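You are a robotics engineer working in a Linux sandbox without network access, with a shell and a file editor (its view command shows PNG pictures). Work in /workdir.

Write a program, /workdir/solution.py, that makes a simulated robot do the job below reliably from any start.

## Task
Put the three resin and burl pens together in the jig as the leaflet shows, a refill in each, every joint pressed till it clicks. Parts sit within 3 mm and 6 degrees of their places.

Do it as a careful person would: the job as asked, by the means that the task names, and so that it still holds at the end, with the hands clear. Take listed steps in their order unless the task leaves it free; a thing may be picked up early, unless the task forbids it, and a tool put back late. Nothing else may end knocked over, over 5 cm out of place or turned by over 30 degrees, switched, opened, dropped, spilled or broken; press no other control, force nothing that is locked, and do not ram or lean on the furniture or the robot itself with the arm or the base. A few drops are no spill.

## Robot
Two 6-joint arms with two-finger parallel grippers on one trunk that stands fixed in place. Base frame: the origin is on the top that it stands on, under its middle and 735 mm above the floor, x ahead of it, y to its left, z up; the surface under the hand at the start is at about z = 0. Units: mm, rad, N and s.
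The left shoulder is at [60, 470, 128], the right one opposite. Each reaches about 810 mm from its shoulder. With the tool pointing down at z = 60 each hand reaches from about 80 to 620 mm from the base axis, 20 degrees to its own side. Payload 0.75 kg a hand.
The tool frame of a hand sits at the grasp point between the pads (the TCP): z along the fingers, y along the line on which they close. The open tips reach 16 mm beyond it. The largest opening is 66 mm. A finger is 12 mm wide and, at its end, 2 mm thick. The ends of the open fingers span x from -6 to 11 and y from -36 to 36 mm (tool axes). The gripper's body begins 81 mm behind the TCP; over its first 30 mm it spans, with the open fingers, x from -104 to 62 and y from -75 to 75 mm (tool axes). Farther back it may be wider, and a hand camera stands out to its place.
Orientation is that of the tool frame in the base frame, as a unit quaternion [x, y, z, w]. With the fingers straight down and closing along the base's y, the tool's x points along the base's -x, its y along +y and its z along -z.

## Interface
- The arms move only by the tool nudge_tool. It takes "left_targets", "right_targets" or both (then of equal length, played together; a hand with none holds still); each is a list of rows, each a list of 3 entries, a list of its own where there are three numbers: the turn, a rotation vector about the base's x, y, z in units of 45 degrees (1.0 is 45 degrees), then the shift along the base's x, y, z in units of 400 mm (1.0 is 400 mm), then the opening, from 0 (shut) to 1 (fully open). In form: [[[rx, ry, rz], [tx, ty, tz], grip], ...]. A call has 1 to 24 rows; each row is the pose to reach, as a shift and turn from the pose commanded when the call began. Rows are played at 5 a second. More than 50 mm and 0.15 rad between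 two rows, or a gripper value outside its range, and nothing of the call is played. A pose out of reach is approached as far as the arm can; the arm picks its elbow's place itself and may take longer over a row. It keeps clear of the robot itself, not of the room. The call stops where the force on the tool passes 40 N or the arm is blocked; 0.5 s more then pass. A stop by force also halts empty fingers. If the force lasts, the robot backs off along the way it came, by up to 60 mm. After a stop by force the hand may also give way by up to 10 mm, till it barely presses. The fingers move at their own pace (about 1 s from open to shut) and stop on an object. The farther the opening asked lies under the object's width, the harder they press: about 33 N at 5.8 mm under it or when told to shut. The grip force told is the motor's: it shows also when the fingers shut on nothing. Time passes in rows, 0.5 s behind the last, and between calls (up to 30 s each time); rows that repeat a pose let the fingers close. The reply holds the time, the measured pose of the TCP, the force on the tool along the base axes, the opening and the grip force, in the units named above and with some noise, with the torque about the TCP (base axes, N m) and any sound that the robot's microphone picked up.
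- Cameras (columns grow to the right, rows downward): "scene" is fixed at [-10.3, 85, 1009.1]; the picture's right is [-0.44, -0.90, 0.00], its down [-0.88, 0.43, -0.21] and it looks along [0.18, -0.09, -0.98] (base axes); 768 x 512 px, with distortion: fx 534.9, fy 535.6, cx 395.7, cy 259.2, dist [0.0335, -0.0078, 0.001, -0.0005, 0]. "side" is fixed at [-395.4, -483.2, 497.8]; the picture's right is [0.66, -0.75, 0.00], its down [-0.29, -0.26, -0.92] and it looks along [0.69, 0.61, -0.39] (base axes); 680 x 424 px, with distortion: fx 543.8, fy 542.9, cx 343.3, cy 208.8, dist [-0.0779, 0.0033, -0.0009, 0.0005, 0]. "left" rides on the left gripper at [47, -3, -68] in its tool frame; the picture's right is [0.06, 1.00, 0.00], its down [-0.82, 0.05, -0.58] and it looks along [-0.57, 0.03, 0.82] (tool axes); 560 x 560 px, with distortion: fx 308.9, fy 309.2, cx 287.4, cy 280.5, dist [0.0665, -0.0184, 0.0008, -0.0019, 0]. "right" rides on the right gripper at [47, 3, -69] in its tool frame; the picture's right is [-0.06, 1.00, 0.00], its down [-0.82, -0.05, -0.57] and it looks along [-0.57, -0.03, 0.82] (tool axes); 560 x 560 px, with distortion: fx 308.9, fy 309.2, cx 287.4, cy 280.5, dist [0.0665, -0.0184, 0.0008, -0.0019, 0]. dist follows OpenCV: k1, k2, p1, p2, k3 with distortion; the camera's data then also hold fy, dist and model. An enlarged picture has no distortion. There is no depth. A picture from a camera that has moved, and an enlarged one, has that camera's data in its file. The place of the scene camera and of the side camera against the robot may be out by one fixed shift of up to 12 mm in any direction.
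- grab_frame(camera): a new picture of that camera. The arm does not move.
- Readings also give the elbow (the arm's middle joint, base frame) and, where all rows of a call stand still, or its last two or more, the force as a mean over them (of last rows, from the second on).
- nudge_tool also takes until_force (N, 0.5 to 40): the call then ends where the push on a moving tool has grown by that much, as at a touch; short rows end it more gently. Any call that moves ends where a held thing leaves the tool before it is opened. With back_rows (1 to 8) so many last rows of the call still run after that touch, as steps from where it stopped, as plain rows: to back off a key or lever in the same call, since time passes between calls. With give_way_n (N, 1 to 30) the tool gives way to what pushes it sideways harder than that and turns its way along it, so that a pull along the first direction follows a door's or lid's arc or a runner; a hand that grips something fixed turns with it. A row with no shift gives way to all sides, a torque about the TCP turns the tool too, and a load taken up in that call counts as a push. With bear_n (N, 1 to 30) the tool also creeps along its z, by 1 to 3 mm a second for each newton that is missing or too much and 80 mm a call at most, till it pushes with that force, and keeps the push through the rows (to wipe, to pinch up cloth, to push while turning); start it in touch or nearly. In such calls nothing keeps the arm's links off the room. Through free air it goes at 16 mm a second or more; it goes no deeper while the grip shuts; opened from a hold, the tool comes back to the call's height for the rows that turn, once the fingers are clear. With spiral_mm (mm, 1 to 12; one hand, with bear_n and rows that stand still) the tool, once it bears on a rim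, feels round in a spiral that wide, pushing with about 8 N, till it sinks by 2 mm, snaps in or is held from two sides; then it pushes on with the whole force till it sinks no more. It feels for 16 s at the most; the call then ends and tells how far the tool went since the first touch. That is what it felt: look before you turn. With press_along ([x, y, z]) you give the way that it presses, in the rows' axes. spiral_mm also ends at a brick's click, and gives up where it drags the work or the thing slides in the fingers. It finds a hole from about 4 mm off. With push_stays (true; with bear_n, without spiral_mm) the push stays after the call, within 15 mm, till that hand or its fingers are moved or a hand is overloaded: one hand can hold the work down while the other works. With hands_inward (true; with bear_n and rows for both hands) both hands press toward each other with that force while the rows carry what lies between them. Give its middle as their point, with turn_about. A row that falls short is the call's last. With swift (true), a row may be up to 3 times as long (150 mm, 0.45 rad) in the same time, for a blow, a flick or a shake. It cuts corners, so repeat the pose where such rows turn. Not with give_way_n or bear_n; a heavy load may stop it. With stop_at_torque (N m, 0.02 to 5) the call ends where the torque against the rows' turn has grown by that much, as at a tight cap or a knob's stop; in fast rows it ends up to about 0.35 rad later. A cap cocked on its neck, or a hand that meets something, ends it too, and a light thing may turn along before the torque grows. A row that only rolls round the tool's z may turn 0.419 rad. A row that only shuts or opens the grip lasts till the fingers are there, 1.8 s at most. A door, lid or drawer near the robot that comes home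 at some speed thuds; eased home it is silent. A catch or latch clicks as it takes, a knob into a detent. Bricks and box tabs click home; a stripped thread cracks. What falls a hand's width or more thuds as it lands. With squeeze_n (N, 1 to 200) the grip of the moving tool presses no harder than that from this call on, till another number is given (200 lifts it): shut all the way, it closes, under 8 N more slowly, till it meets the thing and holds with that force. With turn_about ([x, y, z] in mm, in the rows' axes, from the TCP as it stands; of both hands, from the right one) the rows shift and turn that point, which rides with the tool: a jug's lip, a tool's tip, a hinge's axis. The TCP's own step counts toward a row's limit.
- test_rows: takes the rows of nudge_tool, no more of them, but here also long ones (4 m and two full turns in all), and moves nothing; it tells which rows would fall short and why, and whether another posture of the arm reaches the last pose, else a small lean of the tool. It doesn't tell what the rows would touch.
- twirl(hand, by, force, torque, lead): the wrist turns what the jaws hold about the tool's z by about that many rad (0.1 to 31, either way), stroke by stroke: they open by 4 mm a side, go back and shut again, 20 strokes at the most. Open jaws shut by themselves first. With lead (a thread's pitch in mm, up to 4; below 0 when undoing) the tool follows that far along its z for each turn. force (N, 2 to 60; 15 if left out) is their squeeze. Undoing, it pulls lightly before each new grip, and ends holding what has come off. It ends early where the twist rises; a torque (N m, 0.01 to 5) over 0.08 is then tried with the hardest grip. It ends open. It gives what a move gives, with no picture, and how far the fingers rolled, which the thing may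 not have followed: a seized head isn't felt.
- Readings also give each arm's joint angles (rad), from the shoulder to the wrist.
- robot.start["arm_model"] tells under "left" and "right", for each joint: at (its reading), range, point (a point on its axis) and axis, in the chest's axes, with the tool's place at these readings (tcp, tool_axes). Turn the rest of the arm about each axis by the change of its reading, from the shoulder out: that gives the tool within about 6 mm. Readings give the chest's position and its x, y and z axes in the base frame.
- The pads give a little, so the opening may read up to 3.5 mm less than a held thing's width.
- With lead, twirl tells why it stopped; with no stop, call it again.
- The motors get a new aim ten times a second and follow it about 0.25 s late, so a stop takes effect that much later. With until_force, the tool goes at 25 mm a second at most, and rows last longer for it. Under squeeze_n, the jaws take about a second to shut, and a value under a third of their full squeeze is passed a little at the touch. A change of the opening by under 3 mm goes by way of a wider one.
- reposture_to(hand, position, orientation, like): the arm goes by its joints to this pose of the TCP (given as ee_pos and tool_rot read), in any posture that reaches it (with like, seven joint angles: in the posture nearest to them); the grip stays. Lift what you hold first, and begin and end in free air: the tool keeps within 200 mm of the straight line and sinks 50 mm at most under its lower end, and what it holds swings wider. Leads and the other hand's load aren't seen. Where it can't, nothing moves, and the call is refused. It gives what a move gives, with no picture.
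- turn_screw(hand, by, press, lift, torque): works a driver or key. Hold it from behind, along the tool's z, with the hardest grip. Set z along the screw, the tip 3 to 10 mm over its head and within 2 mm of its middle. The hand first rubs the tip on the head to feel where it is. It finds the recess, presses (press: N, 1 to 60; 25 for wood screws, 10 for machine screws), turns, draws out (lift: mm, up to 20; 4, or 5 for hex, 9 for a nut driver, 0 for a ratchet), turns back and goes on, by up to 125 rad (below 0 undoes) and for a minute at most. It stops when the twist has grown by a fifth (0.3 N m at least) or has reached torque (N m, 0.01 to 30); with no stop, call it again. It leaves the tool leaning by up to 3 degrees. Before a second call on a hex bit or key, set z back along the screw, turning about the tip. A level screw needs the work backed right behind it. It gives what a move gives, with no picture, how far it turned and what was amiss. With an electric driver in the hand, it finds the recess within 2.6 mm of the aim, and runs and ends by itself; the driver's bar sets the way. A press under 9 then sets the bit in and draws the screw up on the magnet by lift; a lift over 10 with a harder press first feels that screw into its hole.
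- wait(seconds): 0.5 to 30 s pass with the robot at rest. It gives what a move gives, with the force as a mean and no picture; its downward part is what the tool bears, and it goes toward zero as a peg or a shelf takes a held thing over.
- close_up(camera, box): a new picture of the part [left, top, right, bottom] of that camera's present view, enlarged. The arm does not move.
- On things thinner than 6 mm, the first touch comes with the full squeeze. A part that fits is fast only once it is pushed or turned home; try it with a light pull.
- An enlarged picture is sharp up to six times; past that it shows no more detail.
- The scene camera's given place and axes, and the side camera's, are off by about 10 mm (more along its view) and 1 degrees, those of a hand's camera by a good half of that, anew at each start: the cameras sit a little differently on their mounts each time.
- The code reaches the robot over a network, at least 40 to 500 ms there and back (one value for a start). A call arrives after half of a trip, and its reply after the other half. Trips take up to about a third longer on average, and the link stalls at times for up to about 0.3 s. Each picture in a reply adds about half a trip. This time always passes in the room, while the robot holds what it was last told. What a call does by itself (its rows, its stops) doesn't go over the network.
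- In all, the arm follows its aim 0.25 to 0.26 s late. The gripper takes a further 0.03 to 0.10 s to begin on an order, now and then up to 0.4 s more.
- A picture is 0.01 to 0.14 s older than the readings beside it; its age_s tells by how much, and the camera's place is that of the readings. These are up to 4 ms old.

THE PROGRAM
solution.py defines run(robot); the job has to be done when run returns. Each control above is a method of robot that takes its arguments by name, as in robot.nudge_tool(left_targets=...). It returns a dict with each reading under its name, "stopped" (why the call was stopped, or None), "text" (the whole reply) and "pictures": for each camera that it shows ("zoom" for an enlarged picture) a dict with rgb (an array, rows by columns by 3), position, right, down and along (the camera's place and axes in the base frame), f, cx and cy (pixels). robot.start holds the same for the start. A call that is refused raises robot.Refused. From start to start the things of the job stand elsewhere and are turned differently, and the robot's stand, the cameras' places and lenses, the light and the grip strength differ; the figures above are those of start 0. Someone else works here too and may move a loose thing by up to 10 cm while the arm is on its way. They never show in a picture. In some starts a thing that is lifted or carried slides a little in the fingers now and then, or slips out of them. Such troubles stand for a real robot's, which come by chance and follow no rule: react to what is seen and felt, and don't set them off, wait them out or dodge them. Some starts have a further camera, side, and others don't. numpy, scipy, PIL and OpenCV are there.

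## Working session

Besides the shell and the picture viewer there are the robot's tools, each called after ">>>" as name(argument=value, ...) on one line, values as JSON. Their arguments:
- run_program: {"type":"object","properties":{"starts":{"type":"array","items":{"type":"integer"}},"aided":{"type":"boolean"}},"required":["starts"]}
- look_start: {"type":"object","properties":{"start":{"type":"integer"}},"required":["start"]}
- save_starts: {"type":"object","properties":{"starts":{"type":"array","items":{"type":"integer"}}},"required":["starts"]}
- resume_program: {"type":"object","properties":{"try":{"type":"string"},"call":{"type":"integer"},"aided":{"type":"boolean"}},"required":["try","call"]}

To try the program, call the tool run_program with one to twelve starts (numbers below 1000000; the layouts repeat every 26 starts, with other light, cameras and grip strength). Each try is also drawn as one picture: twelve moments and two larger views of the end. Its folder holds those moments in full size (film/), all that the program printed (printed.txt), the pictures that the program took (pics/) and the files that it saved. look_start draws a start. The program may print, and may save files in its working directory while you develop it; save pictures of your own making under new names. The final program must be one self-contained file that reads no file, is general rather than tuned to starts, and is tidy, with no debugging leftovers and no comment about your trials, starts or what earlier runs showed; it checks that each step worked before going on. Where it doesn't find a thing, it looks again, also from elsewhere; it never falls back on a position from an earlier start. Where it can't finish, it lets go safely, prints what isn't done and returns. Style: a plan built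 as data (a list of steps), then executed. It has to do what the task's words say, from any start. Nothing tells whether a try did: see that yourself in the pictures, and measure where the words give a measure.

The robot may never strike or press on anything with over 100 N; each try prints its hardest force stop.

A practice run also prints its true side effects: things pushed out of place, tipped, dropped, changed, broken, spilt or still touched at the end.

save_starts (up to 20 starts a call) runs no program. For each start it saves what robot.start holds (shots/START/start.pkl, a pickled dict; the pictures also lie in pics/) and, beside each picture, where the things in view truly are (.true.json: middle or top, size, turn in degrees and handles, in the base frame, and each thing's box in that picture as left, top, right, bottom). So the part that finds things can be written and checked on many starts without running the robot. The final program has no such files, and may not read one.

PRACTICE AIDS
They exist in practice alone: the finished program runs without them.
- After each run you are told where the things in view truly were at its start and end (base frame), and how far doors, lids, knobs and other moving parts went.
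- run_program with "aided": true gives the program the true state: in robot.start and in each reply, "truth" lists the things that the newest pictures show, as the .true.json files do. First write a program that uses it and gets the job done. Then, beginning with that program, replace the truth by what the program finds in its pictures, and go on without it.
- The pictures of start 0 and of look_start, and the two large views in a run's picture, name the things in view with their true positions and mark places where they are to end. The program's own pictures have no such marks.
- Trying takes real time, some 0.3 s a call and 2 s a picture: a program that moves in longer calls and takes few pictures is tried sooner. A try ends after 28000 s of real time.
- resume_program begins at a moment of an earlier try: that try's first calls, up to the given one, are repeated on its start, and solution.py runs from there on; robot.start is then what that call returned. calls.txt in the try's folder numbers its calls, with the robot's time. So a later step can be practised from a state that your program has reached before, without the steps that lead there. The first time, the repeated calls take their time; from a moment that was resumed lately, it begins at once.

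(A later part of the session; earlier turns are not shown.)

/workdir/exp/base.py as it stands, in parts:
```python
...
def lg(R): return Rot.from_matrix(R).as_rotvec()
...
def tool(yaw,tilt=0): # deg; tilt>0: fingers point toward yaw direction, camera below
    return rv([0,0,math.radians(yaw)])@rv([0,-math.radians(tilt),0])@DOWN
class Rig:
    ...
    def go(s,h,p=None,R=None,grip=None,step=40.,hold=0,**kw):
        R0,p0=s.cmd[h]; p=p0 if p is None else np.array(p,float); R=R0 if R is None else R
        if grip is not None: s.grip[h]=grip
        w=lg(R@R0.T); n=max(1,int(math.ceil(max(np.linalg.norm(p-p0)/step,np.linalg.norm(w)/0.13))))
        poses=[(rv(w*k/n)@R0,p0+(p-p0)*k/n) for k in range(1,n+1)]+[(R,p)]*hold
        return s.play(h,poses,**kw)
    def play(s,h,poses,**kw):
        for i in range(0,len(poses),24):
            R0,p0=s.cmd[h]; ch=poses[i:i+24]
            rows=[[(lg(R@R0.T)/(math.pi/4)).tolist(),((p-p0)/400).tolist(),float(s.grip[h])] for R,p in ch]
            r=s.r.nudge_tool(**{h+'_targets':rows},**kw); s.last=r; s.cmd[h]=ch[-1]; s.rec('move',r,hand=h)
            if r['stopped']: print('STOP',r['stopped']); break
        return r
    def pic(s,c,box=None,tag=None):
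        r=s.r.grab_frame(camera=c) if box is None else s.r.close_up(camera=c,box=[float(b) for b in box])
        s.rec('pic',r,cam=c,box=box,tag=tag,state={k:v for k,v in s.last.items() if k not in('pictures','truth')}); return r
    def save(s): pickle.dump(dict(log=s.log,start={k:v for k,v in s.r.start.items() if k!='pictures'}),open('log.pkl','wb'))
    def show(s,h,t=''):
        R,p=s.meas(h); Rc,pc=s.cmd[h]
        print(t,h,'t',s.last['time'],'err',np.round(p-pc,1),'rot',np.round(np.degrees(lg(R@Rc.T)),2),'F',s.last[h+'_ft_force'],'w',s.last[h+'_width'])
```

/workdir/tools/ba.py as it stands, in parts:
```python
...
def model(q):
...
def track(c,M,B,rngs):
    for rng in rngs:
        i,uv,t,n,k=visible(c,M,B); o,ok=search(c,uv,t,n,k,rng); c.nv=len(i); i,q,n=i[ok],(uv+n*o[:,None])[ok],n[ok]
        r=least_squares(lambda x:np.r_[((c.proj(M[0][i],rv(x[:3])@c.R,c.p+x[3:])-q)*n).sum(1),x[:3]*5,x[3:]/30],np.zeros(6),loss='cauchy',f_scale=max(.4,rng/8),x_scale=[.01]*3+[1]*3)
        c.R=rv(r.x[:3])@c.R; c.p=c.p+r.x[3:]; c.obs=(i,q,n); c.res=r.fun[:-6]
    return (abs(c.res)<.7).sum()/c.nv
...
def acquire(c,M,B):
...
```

View /workdir/view/a.png

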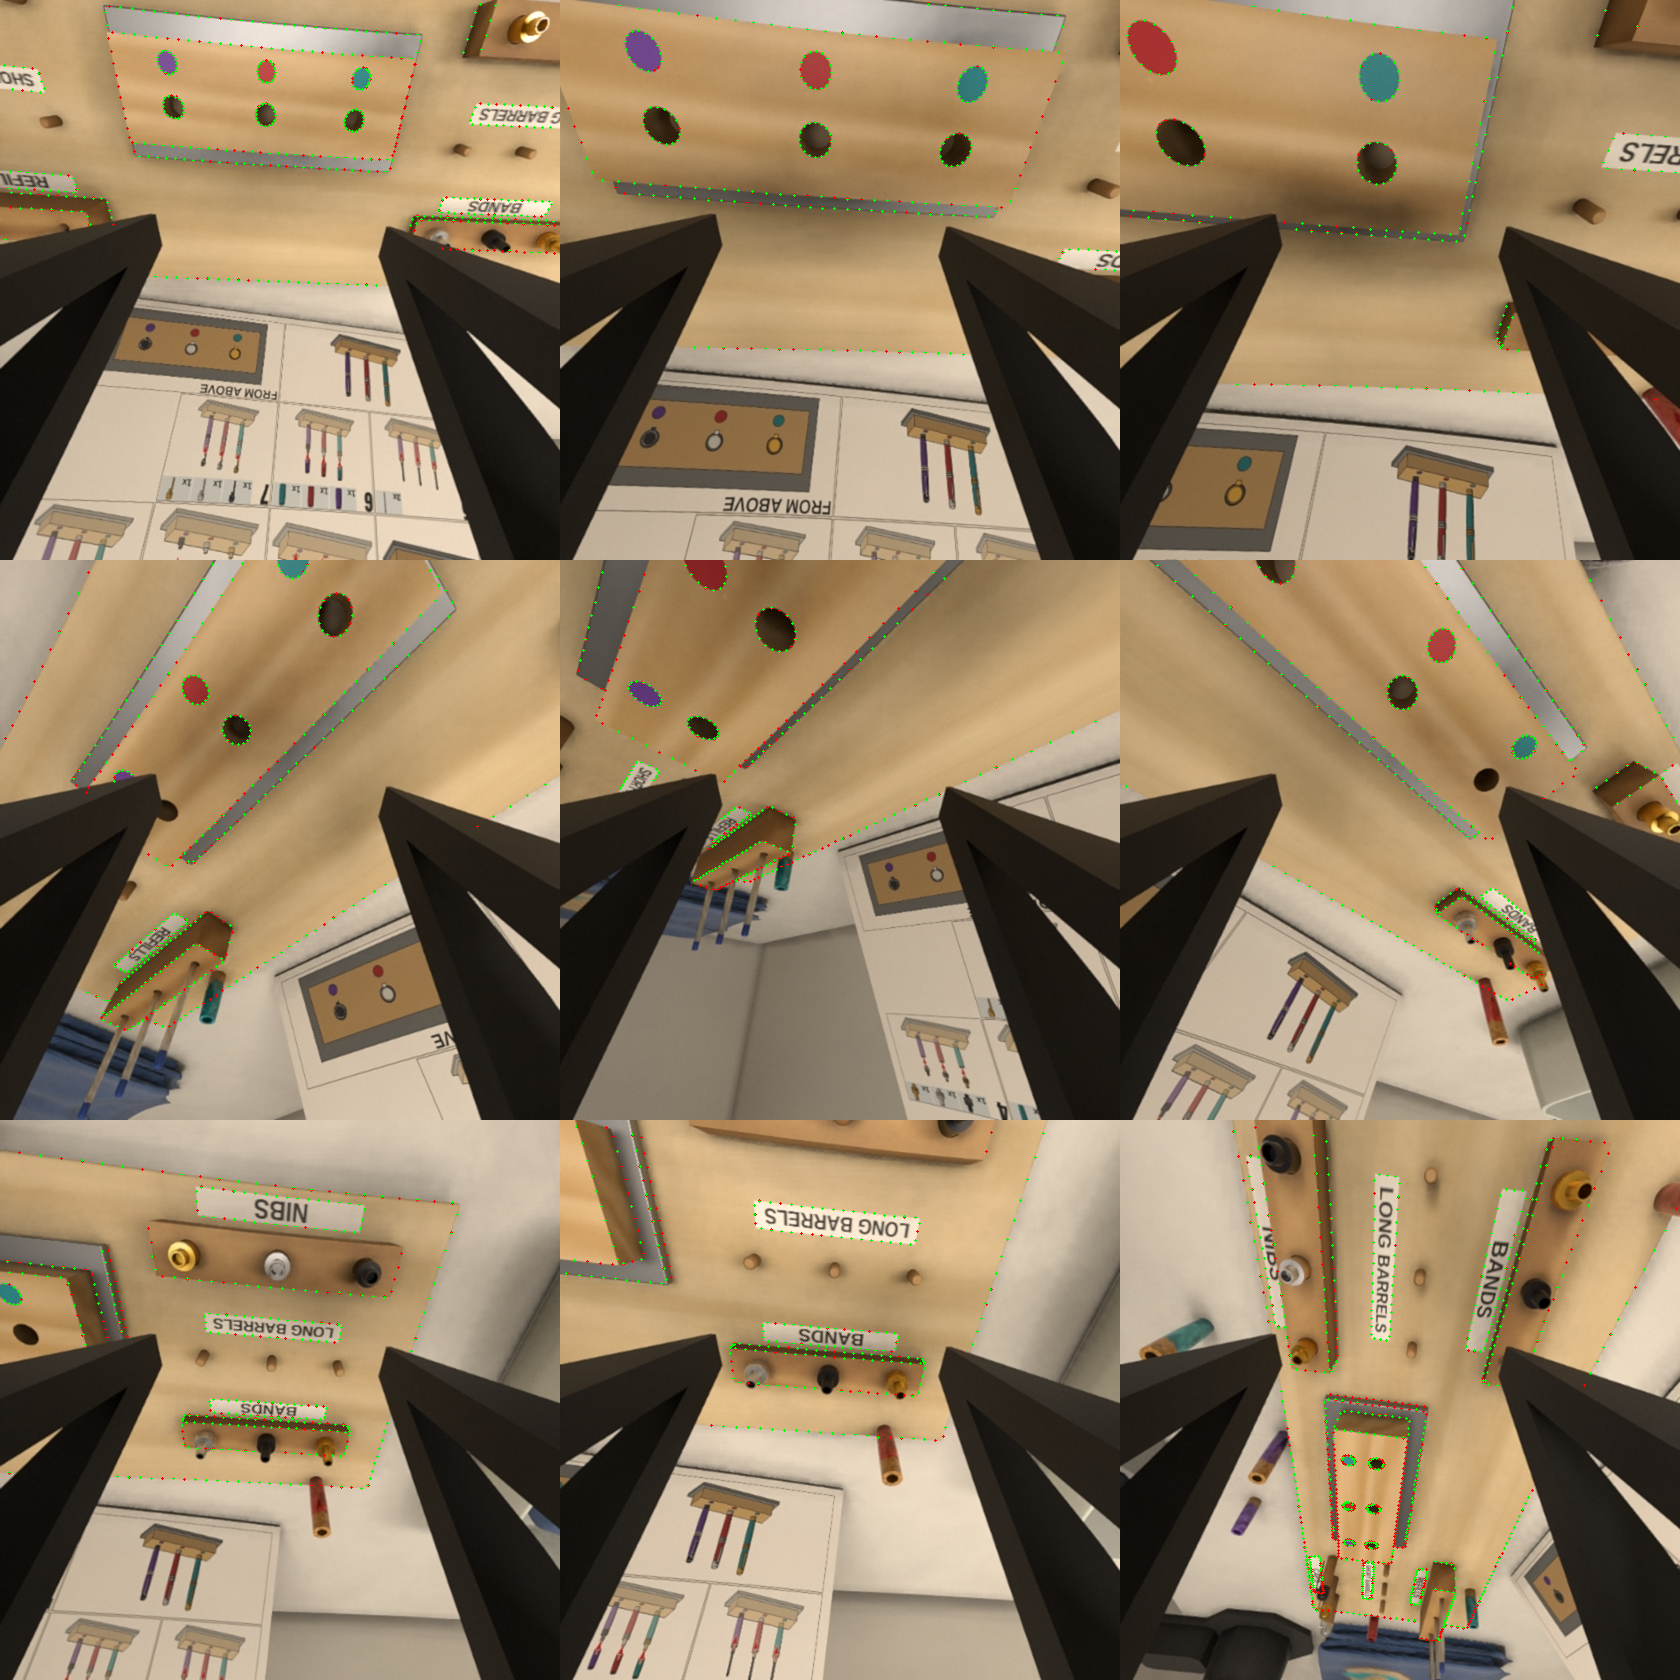

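```bash
cd /workdir; cat > tools/kin0.py <<'E'
import pickle,numpy as np
from scipy.spatial.transform import Rotation as Rot
from scipy.optimize import least_squares
np.set_printoptions(precision=3,suppress=True,linewidth=200)
rv=lambda v:Rot.from_rotvec(v).as_matrix(); lg=lambda R:Rot.from_matrix(R).as_rotvec()
I=[0,1,3,4,5,6]
class K:
    def __init__(s,st,h):
        m=st['arm_model'][h]; s.at=np.array(m['at'])[I]; s.pt=np.array(m['point'])[I]+[0,0,128]; s.ax=np.array(m['axis'])[I]; s.ax/=np.linalg.norm(s.ax,axis=1)[:,None]; s.tcp=np.array(m['tcp'])+[0,0,128]; u,_,v=np.linalg.svd(np.array(m['tool_axes']).T); s.R=u@v
    def fk(s,q,full=False):
        R=np.eye(3); p=np.zeros(3); A=[];Q=[]
        for i in range(6):
            A.append(R@s.ax[i]); Q.append(R@s.pt[i]+p); E=rv(s.ax[i]*(q[i]-s.at[i])); p=R@(s.pt[i]-E@s.pt[i])+p; R=R@E
        P=R@s.tcp+p; A=np.array(A);Q=np.array(Q)
        J=np.r_[np.cross(A,P-Q).T,A.T]
        return (R@s.R,P,J,A,Q) if full else (R@s.R,P,J)
    def ik(s,R,p,q):
        for _ in range(20):
            a,b,J=s.fk(q); q=q+np.linalg.solve(J,np.r_[p-b,lg(R@a.T)])
        return q
if __name__=='__main__':
    D=pickle.load(open('runs/004_start0/log.pkl','rb')); st=D['start']
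    for h in('left','right'):
        k=K(st,h); R,p,J,A,Q=k.fk(np.zeros(6),True); print(h,'zero pose\n',R,p,'\n',A,'\n',Q)
    k=K(st,'left')
    for l in D['log']:
        if l['kind']=='move' and l['hand']=='left':
            q=np.array(l['left_joint angles'])[I]; R,p,J=k.fk(q); qc=k.ik(*l['cmd']['left'],q); tau=J.T@np.r_[np.array(l['left_ft_force'])/1000,l['left_ft_torque']]
            print(p-l['left_ee_pos'],'dq',np.round((qc-q)*1000,0),'tau',np.round(tau,2))
    for s in range(0,40,4):
        st=pickle.load(open(f'shots/{s}/start.pkl','rb'))
        for h in('left','right'):
            c=st['pictures'][h]; R=Rot.from_quat(st[h+'_tool_rot']).as_matrix(); print(s,h,R.T@(c['position']-st[h+'_ee_pos']),R.T@c['along'],R.T@c['right'],c['f'],c['cx'],c['cy'],c['dist'][:2],c['rgb'].shape)
E
python3 tools/kin0.py
```

```text
left zero pose
 [[ 1.     0.001 -0.001]
 [-0.001  1.     0.   ]
 [ 0.001 -0.     1.   ]] [119.511 470.023 927.724] 
 [[ 0.  0. -1.]
 [ 0.  1.  0.]
 [ 0.  1.  0.]
 [-0.  0. -1.]
 [-0.  1. -0.]
 [-0. -0. -1.]] 
 [[ 60.    470.     80.   ]
 [ 60.    470.    128.   ]
 [119.598 470.003 428.04 ]
 [119.587 469.99  627.985]
 [119.635 470.022 727.981]
 [119.589 470.012 832.704]]
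right zero pose
 [[ 1.    -0.001 -0.001]
 [ 0.001  1.     0.   ]
 [ 0.001 -0.     1.   ]] [ 119.539 -469.959  927.82 ] 
 [[ 0.  0.  1.]
 [-0.  1.  0.]
 [-0.  1.  0.]
 [ 0. -0.  1.]
 [-0.  1. -0.]
 [ 0.  0.  1.]] 
 [[  60.    -470.      80.   ]
 [  60.    -470.     128.   ]
 [ 119.526 -469.969  428.065]
 [ 119.577 -470.028  628.096]
 [ 119.648 -470.018  728.074]
 [ 119.679 -469.982  832.8  ]]
[-0.026  0.044 -0.094] dq [  2.  -8.  27.  -7. -12.  -4.] tau [-0.    0.05 -1.28  0.03 -0.88  0.14]
[-0.941 -0.317  0.368] dq [  1.  18. -31.   4.  15.   6.] tau [-0.36  1.49  2.83 -0.22  2.16 -0.08]
[ 0.312  0.362 -0.644] dq [  1. -11. -12.   6.   7.   4.] tau [-0.04 -0.23 -2.82 -0.1  -2.3  -0.11]
[-0.104 -0.33  -0.209] dq [-3. -6. -3.  4. -0. -7.] tau [ 0.2   0.22 -2.18  0.09 -1.72  0.1 ]
[-0.252 -0.258  0.563] dq [ 10.  12. -18. -14.   2.   2.] tau [-0.45  0.98  2.9  -0.22  2.01  0.09]
[ 0.294 -0.225  0.223] dq [ 10. -15.   6. -30. -11.  34.] tau [ 0.21  0.37 -1.99 -0.06 -1.37 -0.05]
[-0.492 -0.215  0.005] dq [-11.   6. -10.  24.  -4.   2.] tau [ 0.11  1.36  2.85 -0.07  1.74 -0.1 ]
[ 0.428 -0.122  0.278] dq [ -4.   0.  13.   3.  -5. -10.] tau [-0.15 -0.19 -1.93 -0.14 -1.24  0.09]
[-0.326 -0.147  0.609] dq [ -0.  20. -14.  -2.  -1.  -4.] tau [0.28 0.55 1.9  0.14 0.88 0.06]
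[ 0.041 -0.217  0.133] dq [ 16.  -8.  18. -24. -37.   7.] tau [-0.31  0.45  0.93 -0.14  0.26  0.08]
[-0.114 -0.017 -0.058] dq [-12.   4.   5.  25. -26. -11.] tau [-0.1   0.47  2.34 -0.01  1.19 -0.09]
[0.17  0.086 0.11 ] dq [-12.   4.   8.  24. -26.  -9.] tau [-0.28  0.19  1.69 -0.27  0.89 -0.07]
[ 0.159 -0.11   0.73 ] dq [  8.   3.   3. -13. -34.   5.] tau [ 0.87  0.21  1.9  -0.04  1.1   0.02]
[-0.079 -0.103  0.356] dq [  8.   2.   1. -15. -30.   7.] tau [ 0.74  0.49  2.18 -0.18  1.13  0.04]
[-0.366 -0.162 -0.256] dq [  4.  -2.   9. -16.  -8.  14.] tau [ 0.32  0.45  1.01  0.24  0.06 -0.1 ]
0 left [ 47.345  -3.077 -68.7  ] [-0.573  0.035  0.818] [ 0.06   0.998 -0.   ] 308.9 287.4 280.5 [ 0.067 -0.018] (560, 560, 3)
0 right [ 47.477   2.747 -68.788] [-0.572 -0.034  0.819] [-0.059  0.998  0.   ] 308.9 287.4 280.5 [ 0.067 -0.018] (560, 560, 3)
4 left [ 46.487  -3.6   -68.884] [-0.574  0.034  0.818] [0.06  0.998 0.001] 308.9 287.4 280.5 [ 0.067 -0.018] (560, 560, 3)
4 right [ 46.76    2.079 -68.566] [-0.575 -0.034  0.818] [-0.06   0.998 -0.001] 308.9 287.4 280.5 [ 0.067 -0.018] (560, 560, 3)
8 left [ 47.262  -2.435 -68.573] [-0.574  0.034  0.818] [ 0.059  0.998 -0.001] 308.9 287.4 280.5 [ 0.067 -0.018] (560, 560, 3)
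8 right [ 47.282   3.139 -68.079] [-0.575 -0.034  0.817] [-0.061  0.998 -0.002] 308.9 287.4 280.5 [ 0.067 -0.018] (560, 560, 3)
12 left [ 48.96   -2.642 -67.089] [-0.575  0.034  0.817] [0.06  0.998 0.   ] 308.9 287.4 280.5 [ 0.067 -0.018] (560, 560, 3)
12 right [ 46.608   3.188 -68.304] [-0.575 -0.033  0.818] [-0.06   0.998 -0.002] 308.9 287.4 280.5 [ 0.067 -0.018] (560, 560, 3)
16 left [ 47.155  -2.183 -68.689] [-0.574  0.034  0.818] [0.06  0.998 0.001] 308.9 287.4 280.5 [ 0.067 -0.018] (560, 560, 3)
16 right [ 46.94    3.142 -68.415] [-0.574 -0.034  0.818] [-0.06   0.998 -0.   ] 308.9 287.4 280.5 [ 0.067 -0.018] (560, 560, 3)
20 left [ 47.116  -1.762 -68.384] [-0.575  0.034  0.817] [0.06  0.998 0.001] 308.9 287.4 280.5 [ 0.067 -0.018] (560, 560, 3)
20 right [ 46.683   3.223 -68.694] [-0.574 -0.036  0.818] [-0.059  0.998  0.002] 308.9 287.4 280.5 [ 0.067 -0.018] (560, 560, 3)
24 left [ 47.869  -2.345 -68.661] [-0.575  0.034  0.818] [0.061 0.998 0.002] 308.9 287.4 280.5 [ 0.067 -0.018] (560, 560, 3)
24 right [ 47.272   3.417 -68.482] [-0.575 -0.035  0.818] [-0.06   0.998 -0.   ] 308.9 287.4 280.5 [ 0.067 -0.018] (560, 560, 3)
28 left [ 46.473  -2.297 -68.796] [-0.574  0.034  0.818] [ 0.058  0.998 -0.001] 308.9 287.4 280.5 [ 0.067 -0.018] (560, 560, 3)
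28 right [ 46.81    2.712 -68.786] [-0.575 -0.034  0.817] [-0.06   0.998 -0.   ] 308.9 287.4 280.5 [ 0.067 -0.018] (560, 560, 3)
32 left [ 47.398  -3.395 -68.814] [-0.574  0.035  0.818] [ 0.059  0.998 -0.001] 308.9 287.4 280.5 [ 0.067 -0.018] (560, 560, 3)
32 right [ 47.383   2.33  -68.668] [-0.574 -0.035  0.818] [-0.059  0.998  0.001] 308.9 287.4 280.5 [ 0.067 -0.018] (560, 560, 3)
36 left [ 47.189  -2.261 -68.975] [-0.574  0.033  0.818] [0.058 0.998 0.001] 308.9 287.4 280.5 [ 0.067 -0.018] (560, 560, 3)
36 right [ 47.144   3.424 -68.677] [-0.574 -0.036  0.818] [-0.062  0.998  0.   ] 308.9 287.4 280.5 [ 0.067 -0.018] (560, 560, 3)
```

```bash
cd /workdir; cat > exp/kin.py <<'E'
I6=[0,1,3,4,5,6]
class K:
    def __init__(s,st,h):
        m=st['arm_model'][h]; s.at=np.array(m['at'])[I6]; s.pt=np.array(m['point'])[I6]+[0,0,128]; s.ax=np.array(m['axis'])[I6]; s.ax/=np.linalg.norm(s.ax,axis=1)[:,None]; s.tcp=np.array(m['tcp'])+[0,0,128]; u,_,v=np.linalg.svd(np.array(m['tool_axes']).T); s.R=u@v
    def fk(s,q):
        R=np.eye(3); p=np.zeros(3); A=[];Q=[]
        for i in range(6):
            A.append(R@s.ax[i]); Q.append(R@s.pt[i]+p); E=rv(s.ax[i]*(q[i]-s.at[i])); p=R@(s.pt[i]-E@s.pt[i])+p; R=R@E
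        P=R@s.tcp+p; A=np.array(A);Q=np.array(Q)
        return R@s.R,P,np.r_[np.cross(A,P-Q).T,A.T]
    def ik(s,R,p,q):
        for _ in range(10):
            a,b,J=s.fk(q); q=q+np.linalg.solve(J,np.r_[p-b,lg(R@a.T)])
        return q
E
cat > exp/e2.py <<'E'
def run(robot):
    g=Rig(robot); h='left'; k=K(robot.start,h)
    try:
        g.go('right',[250,-400,280])
        g.go(h,[260,60,150],tool(-20,10))
        for i in range(3): g.last=robot.wait(seconds=2); g.show(h,'wait')
        q0=k.ik(*g.cmd[h],np.array(g.last[h+'_joint angles'])[I6])
        for j in range(6):
            st=[.004,.004,.006,.01,.01,.01][j]
            for n,m in enumerate(list(range(1,9))+list(range(7,-9,-1))+list(range(-7,1))):
                q=q0.copy(); q[j]+=m*st; R,p,_=k.fk(q); g.play(h,[(R,p)]); g.log[-1].update(j=j,qc=q)
                if n in(7,15,19,23,31): g.pic(h,tag=('j',j,n))
    finally: g.save()
E
cat exp/base.py exp/kin.py exp/e2.py > solution.py
```

```text
(no output)
```

>>> run_program(starts=[0])

```text
start 0: the program ran to its end; ended at 184 s after 227 calls; force stops 0; side effects: none; picture: runs/005_start0/film.png
truly, at the start (base frame, mm): gold nib middle [217.0, 185.0, 41.0], turned -90.0 degrees; ink refill middle [363.0, -136.0, 71.0], turned -90.0 degrees; silver nib middle [217.0, 237.0, 41.0], turned -90.0 degrees; ink refill middle [364.0, -188.0, 71.0], turned -90.0 degrees; black nib middle [217.0, 289.0, 41.0], turned -90.0 degrees; ink refill middle [364.0, -239.0, 71.0], turned -90.0 degrees; long teal barrel middle [118.0, 171.0, 29.0], turned -33.0 degrees; gold band middle [363.0, 289.0, 38.0], turned -90.0 degrees; short teal barrel middle [410.0, -177.0, 39.0], turned 100.0 degrees; gold clip cap middle [215.0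, -187.0, 46.0], turned -90.0 degrees; long red barrel middle [422.0, 290.0, 47.0], turned 25.0 degrees; silver band middle [363.0, 185.0, 38.0], turned -90.0 degrees; short red barrel middle [279.0, -313.0, 21.0], turned 137.0 degrees; silver clip cap middle [215.0, -239.0, 46.0], turned -90.0 degrees; long purple barrel middle [167.0, 58.0, 29.0], turned -35.0 degrees; black band middle [363.0, 237.0, 38.0], turned -90.0 degrees
truly, at the end (base frame, mm): gold nib middle [217.0, 185.0, 41.0], turned -90.0 degrees; ink refill middle [363.0, -136.0, 71.0], turned -90.0 degrees; silver nib middle [217.0, 237.0, 41.0], turned -90.0 degrees; ink refill middle [364.0, -188.0, 71.0], turned -90.0 degrees; black nib middle [217.0, 289.0, 41.0], turned -90.0 degrees; ink refill middle [364.0, -239.0, 71.0], turned -90.0 degrees; long teal barrel middle [118.0, 171.0, 29.0], turned -33.0 degrees; gold band middle [363.0, 289.0, 38.0], turned -90.0 degrees; short teal barrel middle [410.0, -177.0, 39.0], turned 100.0 degrees; gold clip cap middle [215.0, -187.0, 46.0], turned -90.0 degrees; long red barrel middle [422.0, 290.0, 47.0], turned 25.0 degrees; silver band middle [363.0, 185.0, 38.0], turned -90.0 degrees; short red barrel middle [279.0, -313.0, 21.0], turned 137.0 degrees; silver clip cap middle [215.0, -239.0, 46.0], turned -90.0 degrees; long purple barrel middle [167.0, 58.0, 29.0], turned -35.0 degrees; black band middle [363.0, 237.0, 38.0], turned -90.0 degrees
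wait left t 6.3 err [-0.3  0.9 -3. ] rot [0.18 0.31 0.14] F [3.2, -6.4, 0.3] w 65.9
wait left t 9.0 err [-0.3  0.8 -3. ] rot [0.06 0.32 0.11] F [2.2, -5.5, 1.7] w 65.9
wait left t 11.7 err [-0.4  1.  -3. ] rot [-0.04  0.33 -0.02] F [1.4, -5.1, 0.8] w 65.9
```

```bash
cd /workdir; python3 -c "import matplotlib; print(matplotlib.__version__)"; ls runs
```

```text
003_start4
004_start0
005_start0Traceback (most recent call last):
  File "<string>", line 1, in <module>
    import matplotlib; print(matplotlib.__version__)
    ^^^^^^^^^^^^^^^^^
ModuleNotFoundError: No module named 'matplotlib'
```

```bash
cd /workdir; cat > tools/t2.py <<'E'
import sys,glob,warnings; warnings.simplefilter('ignore'); sys.path.insert(0,'tools')
from kin0 import *; import ba
D=pickle.load(open('runs/005_start0/log.pkl','rb')); st=D['start']; k=K(st,'left')
for j in range(6):
    L=[l for l in D['log'] if l.get('j')==j]; out=[]
    for l in L:
        q=k.ik(Rot.from_quat(l['left_tool_rot']).as_matrix(),np.array(l['left_ee_pos']),l['qc']); out.append((q-L[-1]['qc'])*1000)
    out=np.array(out); print('j',j); print(' cmd',' '.join(f"{(l['qc'][j]-L[-1]['qc'][j])*1000:4.0f}" for l in L)); print(' q  ',' '.join(f'{v:4.0f}' for v in out[:,j])); print(' others first/last',np.round(out[0]),np.round(out[-1]))
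q=dict(ba.P0); q.update(bx0=-109.76,bx1=138.8,by=319.45,px0=-69.45,px1=19.35,py=104.57,pz=25.9,jz=52,hr=6.74,dr=5.83,nz=41.2,bz=29,fz=51.8,lz=18.4,dz=.3)
M,B=ba.model(q); fs=sorted(glob.glob('runs/005_start0/pics/*left.png'))[1:]; P=[l for l in D['log'] if l['kind']=='pic']
prev=None; mount=None
for f,l in zip(fs,P):
    c=ba.Cam(f,np.array([290,25,0]))
    if prev is None: s=ba.acquire(c,M,B)
    else: c.R=prev[0]@c.R0; c.p=c.p0+prev[1]; s=ba.track(c,M,B,(10,6,3,2,2))
    prev=(c.R@c.R0.T,c.p-c.p0)
    if mount is None:
        R=Rot.from_quat(l['state']['left_tool_rot']).as_matrix(); mount=(R.T@c.R0,R.T@(c.p0+[290,25,0]-l['state']['left_ee_pos']))
    def toq(R,p):
        Rt=R@mount[0].T; return k.ik(Rt,p+[290,25,0]-Rt@mount[1],np.array(l['state']['left_joint angles'])[I])
    a,b=toq(c.R0,c.p0),toq(c.R,c.p)
    if f==fs[0]: a0=a
    print(l['tag'],round(s,2),np.round((a-a0)*1000,1),np.round((b-a)*1000,1))
E
python3 tools/t2.py
```

```text
j 0
 cmd    4    8   12   16   20   24   28   32   28   24   20   16   12    8    4    0   -4   -8  -12  -16  -20  -24  -28  -32  -28  -24  -20  -16  -12   -8   -4    0
 q     -3    1    4   10   14   19   22   26   26   26   25   22   16   13    8    5    1   -4   -9  -10  -14  -22  -23  -31  -31  -31  -28  -24  -18  -11  -11   -7
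 others first/last [-3. -1. 11.  6. -9. -3.] [-7. -3. 12.  4. -9. -3.]
j 1
 cmd    4    8   12   16   20   24   28   32   28   24   20   16   12    8    4    0   -4   -8  -12  -16  -20  -24  -28  -32  -28  -24  -20  -16  -12   -8   -4    0
 q     -4   -4   -0   -1    3    8   12   17   18   18   17   17   16   17   13   11    7   -0   -0   -6   -7  -17  -18  -24  -24  -25  -24  -23  -23  -22  -19  -15
 others first/last [-4. -4. 14.  2. -6. -4.] [ -1. -15.   9.  -1.  -4.  -5.]
j 2
 cmd    6   12   18   24   30   36   42   48   42   36   30   24   18   12    6    0   -6  -12  -18  -24  -30  -36  -42  -48  -42  -36  -30  -24  -18  -12   -6    0
 q     15   15   23   27   41   40   48   54   56   50   50   43   30   30   23   20    9   -2    0  -10  -12  -13  -27  -35  -35  -32  -23  -17  -11   -7   -2    4
 others first/last [ -2. -16.  15.   1.  -9.  -8.] [-1. -7.  4.  3. -6. -8.]
j 3
 cmd   10   20   30   40   50   60   70   80   70   60   50   40   30   20   10    0  -10  -20  -30  -40  -50  -60  -70  -80  -70  -60  -50  -40  -30  -20  -10    0
 q      9   18   28   36   51   60   70   83   75   64   57   48   36   30   13    5   -2   -9  -24  -31  -42  -52  -60  -72  -70  -57  -48  -43  -29  -21   -8   -1
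 others first/last [-2. -8.  8.  9. -7. -8.] [-2. -8. 12. -1. -2. -7.]
j 4
 cmd   10   20   30   40   50   60   70   80   70   60   50   40   30   20   10    0  -10  -20  -30  -40  -50  -60  -70  -80  -70  -60  -50  -40  -30  -20  -10    0
 q      1   11   19   28   38   52   69   69   74   67   51   37   30   19   14    5   -9  -23  -25  -38  -48  -63  -67  -80  -82  -74  -58  -48  -38  -31  -21  -12
 others first/last [-1. -7. 11.  4.  1. -8.] [ -0.  -6.  12.   1. -12.  -8.]
j 5
 cmd   10   20   30   40   50   60   70   80   70   60   50   40   30   20   10    0  -10  -20  -30  -40  -50  -60  -70  -80  -70  -60  -50  -40  -30  -20  -10    0
 q     -4   10   17   30   38   42   55   72   72   61   48   46   38   28   12    1  -10  -12  -24  -41  -50  -53  -64  -84  -84  -74  -62  -48  -44  -34  -20  -14
 others first/last [-1. -7. 12.  1. -7. -4.] [ -0.  -6.  10.  -1.   1. -14.]
('j', 0, 7) 0.78 [0. 0. 0. 0. 0. 0.] [-33.5   0.6  10.2  32.6  27.9 -15.8]
('j', 0, 15) 0.71 [-22.2  -2.3   2.5   1.6   1.1  -4.3] [-33.5   1.9   7.9  32.2  28.8 -16. ]
('j', 0, 19) 0.71 [-35.8  -2.5   1.8   0.2  -2.3  -4.3] [-33.4   1.5   9.1  32.4  27.7 -15.8]
('j', 0, 23) 0.75 [-56.4  -2.8   3.1   1.8  -4.5  -4.5] [-33.7   1.7   7.7  32.6  29.  -16.3]
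('j', 0, 31) 0.69 [-33.4  -3.4   3.8   2.2  -5.8  -1.4] [-33.    1.5   9.4  31.9  27.8 -15.6]
('j', 1, 7) 0.81 [-29.4  17.1   2.8   0.9  -1.   -1.8] [-33.7   1.1  10.   31.6  27.6 -15.7]
('j', 1, 15) 0.73 [-29.1  10.3   2.7   1.4   1.1  -5.8] [-33.    1.5   8.7  31.7  28.2 -15.4]
('j', 1, 19) 0.73 [-28.4  -6.2   0.6   2.3   2.4  -5.4] [-33.8   1.3  10.2  32.5  26.8 -16.1]
('j', 1, 23) 0.75 [-28.4 -23.3   1.2   0.5  -1.8  -5. ] [-34.    0.9   9.8  33.2  27.4 -17. ]
('j', 1, 31) 0.7 [-27.8 -14.9   0.4  -1.7  -1.4  -5.1] [-33.7   1.    9.9  32.4  27.6 -15.9]
('j', 2, 7) 0.82 [-27.9 -11.1  47.6  -0.4  -2.1  -5.8] [-33.8   1.1   9.8  31.2  27.4 -15.6]
('j', 2, 15) 0.73 [-28.   -9.5  10.5   0.8  -0.4  -5.6] [-33.2   1.   10.5  32.   26.5 -15.4]
('j', 2, 19) 0.72 [-27.5  -8.4 -19.3   1.    2.2  -4.9] [-33.6   0.8  10.5  32.6  26.9 -16.2]
('j', 2, 23) 0.73 [-27.7  -8.4 -43.7  -0.9   3.1  -4.5] [-33.5   1.2   9.1  33.5  27.5 -17. ]
('j', 2, 31) 0.71 [-27.5  -8.2  -1.8   0.4  -3.3  -5.2] [-33.1   1.7   9.3  31.6  27.1 -15.3]
('j', 3, 7) 0.74 [-26.7  -6.9  -0.5  81.1   1.9  -0.1] [-33.8   0.6  11.   32.6  28.6 -16.2]
('j', 3, 15) 0.75 [-27.6  -7.2   0.8   2.3   0.1  -2.9] [-33.2   1.    9.9  32.4  27.4 -15.5]
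('j', 3, 19) 0.76 [-27.5  -6.8   0.7 -34.4   4.2  -2.3] [-33.1   0.4   9.9  31.7  27.1 -15.7]
('j', 3, 23) 0.77 [-27.4  -6.8  -0.2 -73.9   3.   -4.8] [-33.5   0.9   9.1  32.   26.6 -15.8]
('j', 3, 31) 0.71 [-27.4  -6.9   1.2  -4.    3.3  -5.5] [-33.4   1.1  10.1  32.2  26.8 -15.7]
('j', 4, 7) 0.76 [-27.4  -6.7   1.4  -1.2  76.2  -5.7] [-33.8   0.3  10.9  31.   26.8 -15.9]
('j', 4, 15) 0.71 [-27.2  -7.2   2.   -0.6   7.1  -5.3] [-33.5   1.2   9.6  32.   27.4 -15.6]
('j', 4, 19) 0.68 [-27.1  -6.1   0.2   0.2 -33.6  -5.1] [-33.6   0.8  10.4  32.8  26.8 -16. ]
('j', 4, 23) 0.67 [-27.5  -6.3   0.7   0.3 -73.4  -5. ] [-33.4   1.1   9.9  34.1  27.1 -16.2]
('j', 4, 31) 0.73 [-27.4  -6.7   3.7  -0.8  -9.1  -5.4] [-33.5   1.7   9.   32.3  27.8 -15.8]
('j', 5, 7) 0.76 [-26.7  -7.    2.1  -2.7  -1.9  73.6] [-33.8   1.1  10.6  33.2  26.8 -16.4]
('j', 5, 15) 0.71 [-27.   -5.7   0.9   1.   -3.3   3. ] [-33.6   0.6  10.   32.2  27.8 -15.9]
('j', 5, 19) 0.76 [-26.9  -6.5   2.7   2.1  -5.1 -36.8] [-33.6   2.    9.7  31.9  26.4 -16.2]
('j', 5, 23) 0.72 [-27.   -5.8   3.5   5.6  -1.1 -83.4] [-33.7   1.9   7.9  31.6  28.5 -15.9]
('j', 5, 31) 0.74 [-27.4  -6.2   2.6  -1.8   4.3 -14.6] [-33.3   1.6   8.7  31.7  27.7 -15.5]
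```

```bash
cd /workdir; cat > tools/t3.py <<'E'
import sys,glob,warnings; warnings.simplefilter('ignore'); sys.path.insert(0,'tools')
from kin0 import *
D=pickle.load(open('runs/004_start0/log.pkl','rb')); st=D['start']; BA=pickle.load(open('view/ba.pkl','rb'))
for h in('left','right'):
    k=K(st,h); fs=sorted(f for f in BA if h in f); P=[l for l in D['log'] if l['kind']=='pic' and l['cam']==h]; print(len(fs),len(P))
    Ms=[]
    for f,l in zip(fs,P):
        R=Rot.from_quat(l['state'][h+'_tool_rot']).as_matrix(); _,_,R0,p0=BA[f]; Ms.append(np.r_[lg(R.T@R0),R.T@(p0+[290,25,0]-l['state'][h+'_ee_pos'])])
    print(np.mean(Ms,0),np.std(Ms,0)); m=np.mean(Ms,0); Rm,pm=rv(m[:3]),m[3:]
    O=[]
    for f,l in zip(fs,P):
        R,p,R0,p0=BA[f]; Rt=R0@Rm.T; q=k.ik(Rt,p0+[290,25,0]-Rt@pm,np.array(l['state'][h+'_joint angles'])[I]); O.append((q,R,p+[290,25,0]))
    def grav(q):
        R,p,J,A,Q=k.fk(q,True); C=[(Q[2]*.7+Q[1]*.3,.8,1),((Q[2]+Q[4])/2,.7,2),(Q[4]*.5+p*.5,.9,5)]
        return np.array([sum(m*9.81e-3*np.cross(c-Q[j],[0,0,-1])@A[j] for c,m,n in C if n>=j) for j in range(6)])
    for mode in(0,1,2):
        def fun(x,show=False):
            r=[]
            for q,R,p in O:
                g=grav(q); a,b,_=k.fk(q+x[:6]/1000+(mode>0)*x[12:18]*g/1000+(mode>1)*x[18:24]*np.tanh(g/.05)/1000); e=np.r_[lg(R@(a@rv(x[6:9]/1000)@Rm).T)*200,p-(b+a@(pm+x[9:12]))]; r.append(e)
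                if show: print('   ',np.round(np.degrees(e[:3]/200),2),np.round(e[3:],1),np.round(g,2))
            return np.r_[np.ravel(r),x*.003]
        r=least_squares(fun,np.zeros(24)); print(h,mode,np.round(r.x.reshape(4,6),1).tolist(),r.fun[:-24].std())
        if mode>=1 and h=='left': fun(r.x,True)
E
python3 tools/t3.py
```

```text
11 11
[ -0.489  -0.461   1.46   47.483  -3.004 -68.656] [0.001 0.001 0.002 0.485 0.56  0.277]
left 0 [[-25.6, 10.9, -2.2, 35.8, 23.9, -4.3], [-6.9, 3.6, 4.1, -1.5, 4.7, -1.1], [0.0, 0.0, 0.0, 0.0, 0.0, 0.0], [0.0, 0.0, 0.0, 0.0, 0.0, 0.0]] 0.5630449469441967
left 1 [[-25.5, 15.6, 2.9, 35.4, 22.0, -4.3], [-7.2, 4.1, 4.1, -1.4, 4.8, -1.6], [-0.0, -0.7, -1.2, -12.3, 2.4, 0.7], [0.0, 0.0, 0.0, 0.0, 0.0, 0.0]] 0.5194696175530155
    [ 0.1   0.13 -0.21] [-0.8 -0.2  0.1] [0.   7.99 3.55 0.   0.   0.  ]
    [ 0.15 -0.01 -0.06] [-0.9 -0.  -0.1] [ 0.    7.97  3.65  0.   -0.01 -0.  ]
    [ 0.08 -0.09  0.04] [-0.   0.2  0. ] [ 0.    6.93  3.5   0.   -0.01 -0.  ]
    [ 0.12 -0.02 -0.05] [-1.2  0.2  0.1] [ 0.    7.88  3.66 -0.01 -0.    0.  ]
    [-0.19  0.24 -0.03] [-0.4  0.3  0.1] [0.   6.5  3.88 0.1  0.4  0.  ]
    [ 0.06  0.06 -0.04] [-0.5  0.3 -0. ] [ 0.    7.9   3.66  0.02 -0.01  0.  ]
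    [-0.06 -0.13  0.05] [ 1.2  1.3 -0.8] [0.   3.53 3.61 0.   0.01 0.  ]
    [-0.12 -0.01  0.03] [1.5 0.1 0.1] [ 0.    4.4   3.61 -0.    0.    0.  ]
    [-0.12 -0.1   0.02] [ 0.4  0.4 -0. ] [ 0.    4.39  3.58 -0.02 -0.02  0.  ]
    [-0.16 -0.01  0.03] [ 1.8  0.5 -0.1] [ 0.    4.3   3.59  0.02 -0.01  0.  ]
    [-0.02  0.14  0.01] [ 0.4 -0.1  0.5] [ 0.    4.1   3.77 -0.34  0.18 -0.  ]
left 2 [[-25.6, 7.9, 2.3, 35.0, 22.3, -4.5], [-6.9, 3.8, 4.3, -1.4, 4.7, -1.6], [0.0, -0.6, -1.4, -29.1, -0.1, -0.2], [-0.0, 7.8, 1.2, 4.6, 0.8, -0.3]] 0.5092317922744859
    [ 0.1   0.14 -0.2 ] [-0.8 -0.3  0.1] [0.   7.99 3.55 0.   0.   0.  ]
    [ 0.15  0.   -0.05] [-1.  -0.  -0.1] [ 0.    7.97  3.65  0.   -0.01 -0.  ]
    [ 0.08 -0.08  0.05] [-0.1  0.2  0.1] [ 0.    6.93  3.5   0.   -0.01 -0.  ]
    [ 0.1   0.03 -0.04] [-1.3  0.1  0.2] [ 0.    7.88  3.66 -0.01 -0.    0.  ]
    [-0.12  0.13 -0.06] [-0.1  0.4  0.1] [0.   6.5  3.88 0.1  0.4  0.  ]
    [ 0.07  0.02 -0.03] [-0.5  0.4 -0.1] [ 0.    7.9   3.66  0.02 -0.01  0.  ]
    [-0.08 -0.12  0.07] [ 1.1  1.3 -0.8] [0.   3.53 3.61 0.   0.01 0.  ]
    [-0.14  0.01  0.04] [1.4 0.  0.1] [ 0.    4.4   3.61 -0.    0.    0.  ]
    [-0.18 -0.06  0.05] [ 0.3  0.2 -0.1] [ 0.    4.39  3.58 -0.02 -0.02  0.  ]
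    [-0.15 -0.04  0.03] [ 1.8  0.5 -0.1] [ 0.    4.3   3.59  0.02 -0.01  0.  ]
    [0.02 0.08 0.03] [ 0.6 -0.1  0.5] [ 0.    4.1   3.77 -0.34  0.18 -0.  ]
11 11
[ -0.469  -0.497   1.574  47.308   2.708 -68.552] [0.002 0.001 0.001 0.409 0.474 0.339]
right 0 [[-13.3, 8.4, -9.8, 8.4, 26.0, -7.5], [-8.4, 6.4, -7.7, -0.1, 3.5, -4.3], [0.0, 0.0, 0.0, 0.0, 0.0, 0.0], [0.0, 0.0, 0.0, 0.0, 0.0, 0.0]] 0.41133293360679424
right 1 [[-13.3, 13.7, -4.6, 8.0, 24.1, -7.5], [-8.2, 6.9, -7.7, -0.0, 3.4, -5.0], [0.0, -0.7, -1.1, 15.6, -4.7, -0.5], [0.0, 0.0, 0.0, 0.0, 0.0, 0.0]] 0.3379983543308055
right 2 [[-13.3, 6.9, -2.1, 8.1, 23.0, -7.6], [-7.4, 7.2, -7.6, 0.0, 3.3, -5.0], [-0.0, -0.7, -1.1, 78.9, 1.5, -0.0], [-0.0, 7.0, -2.2, -6.4, -2.2, -2.2]] 0.33314804033624434
```

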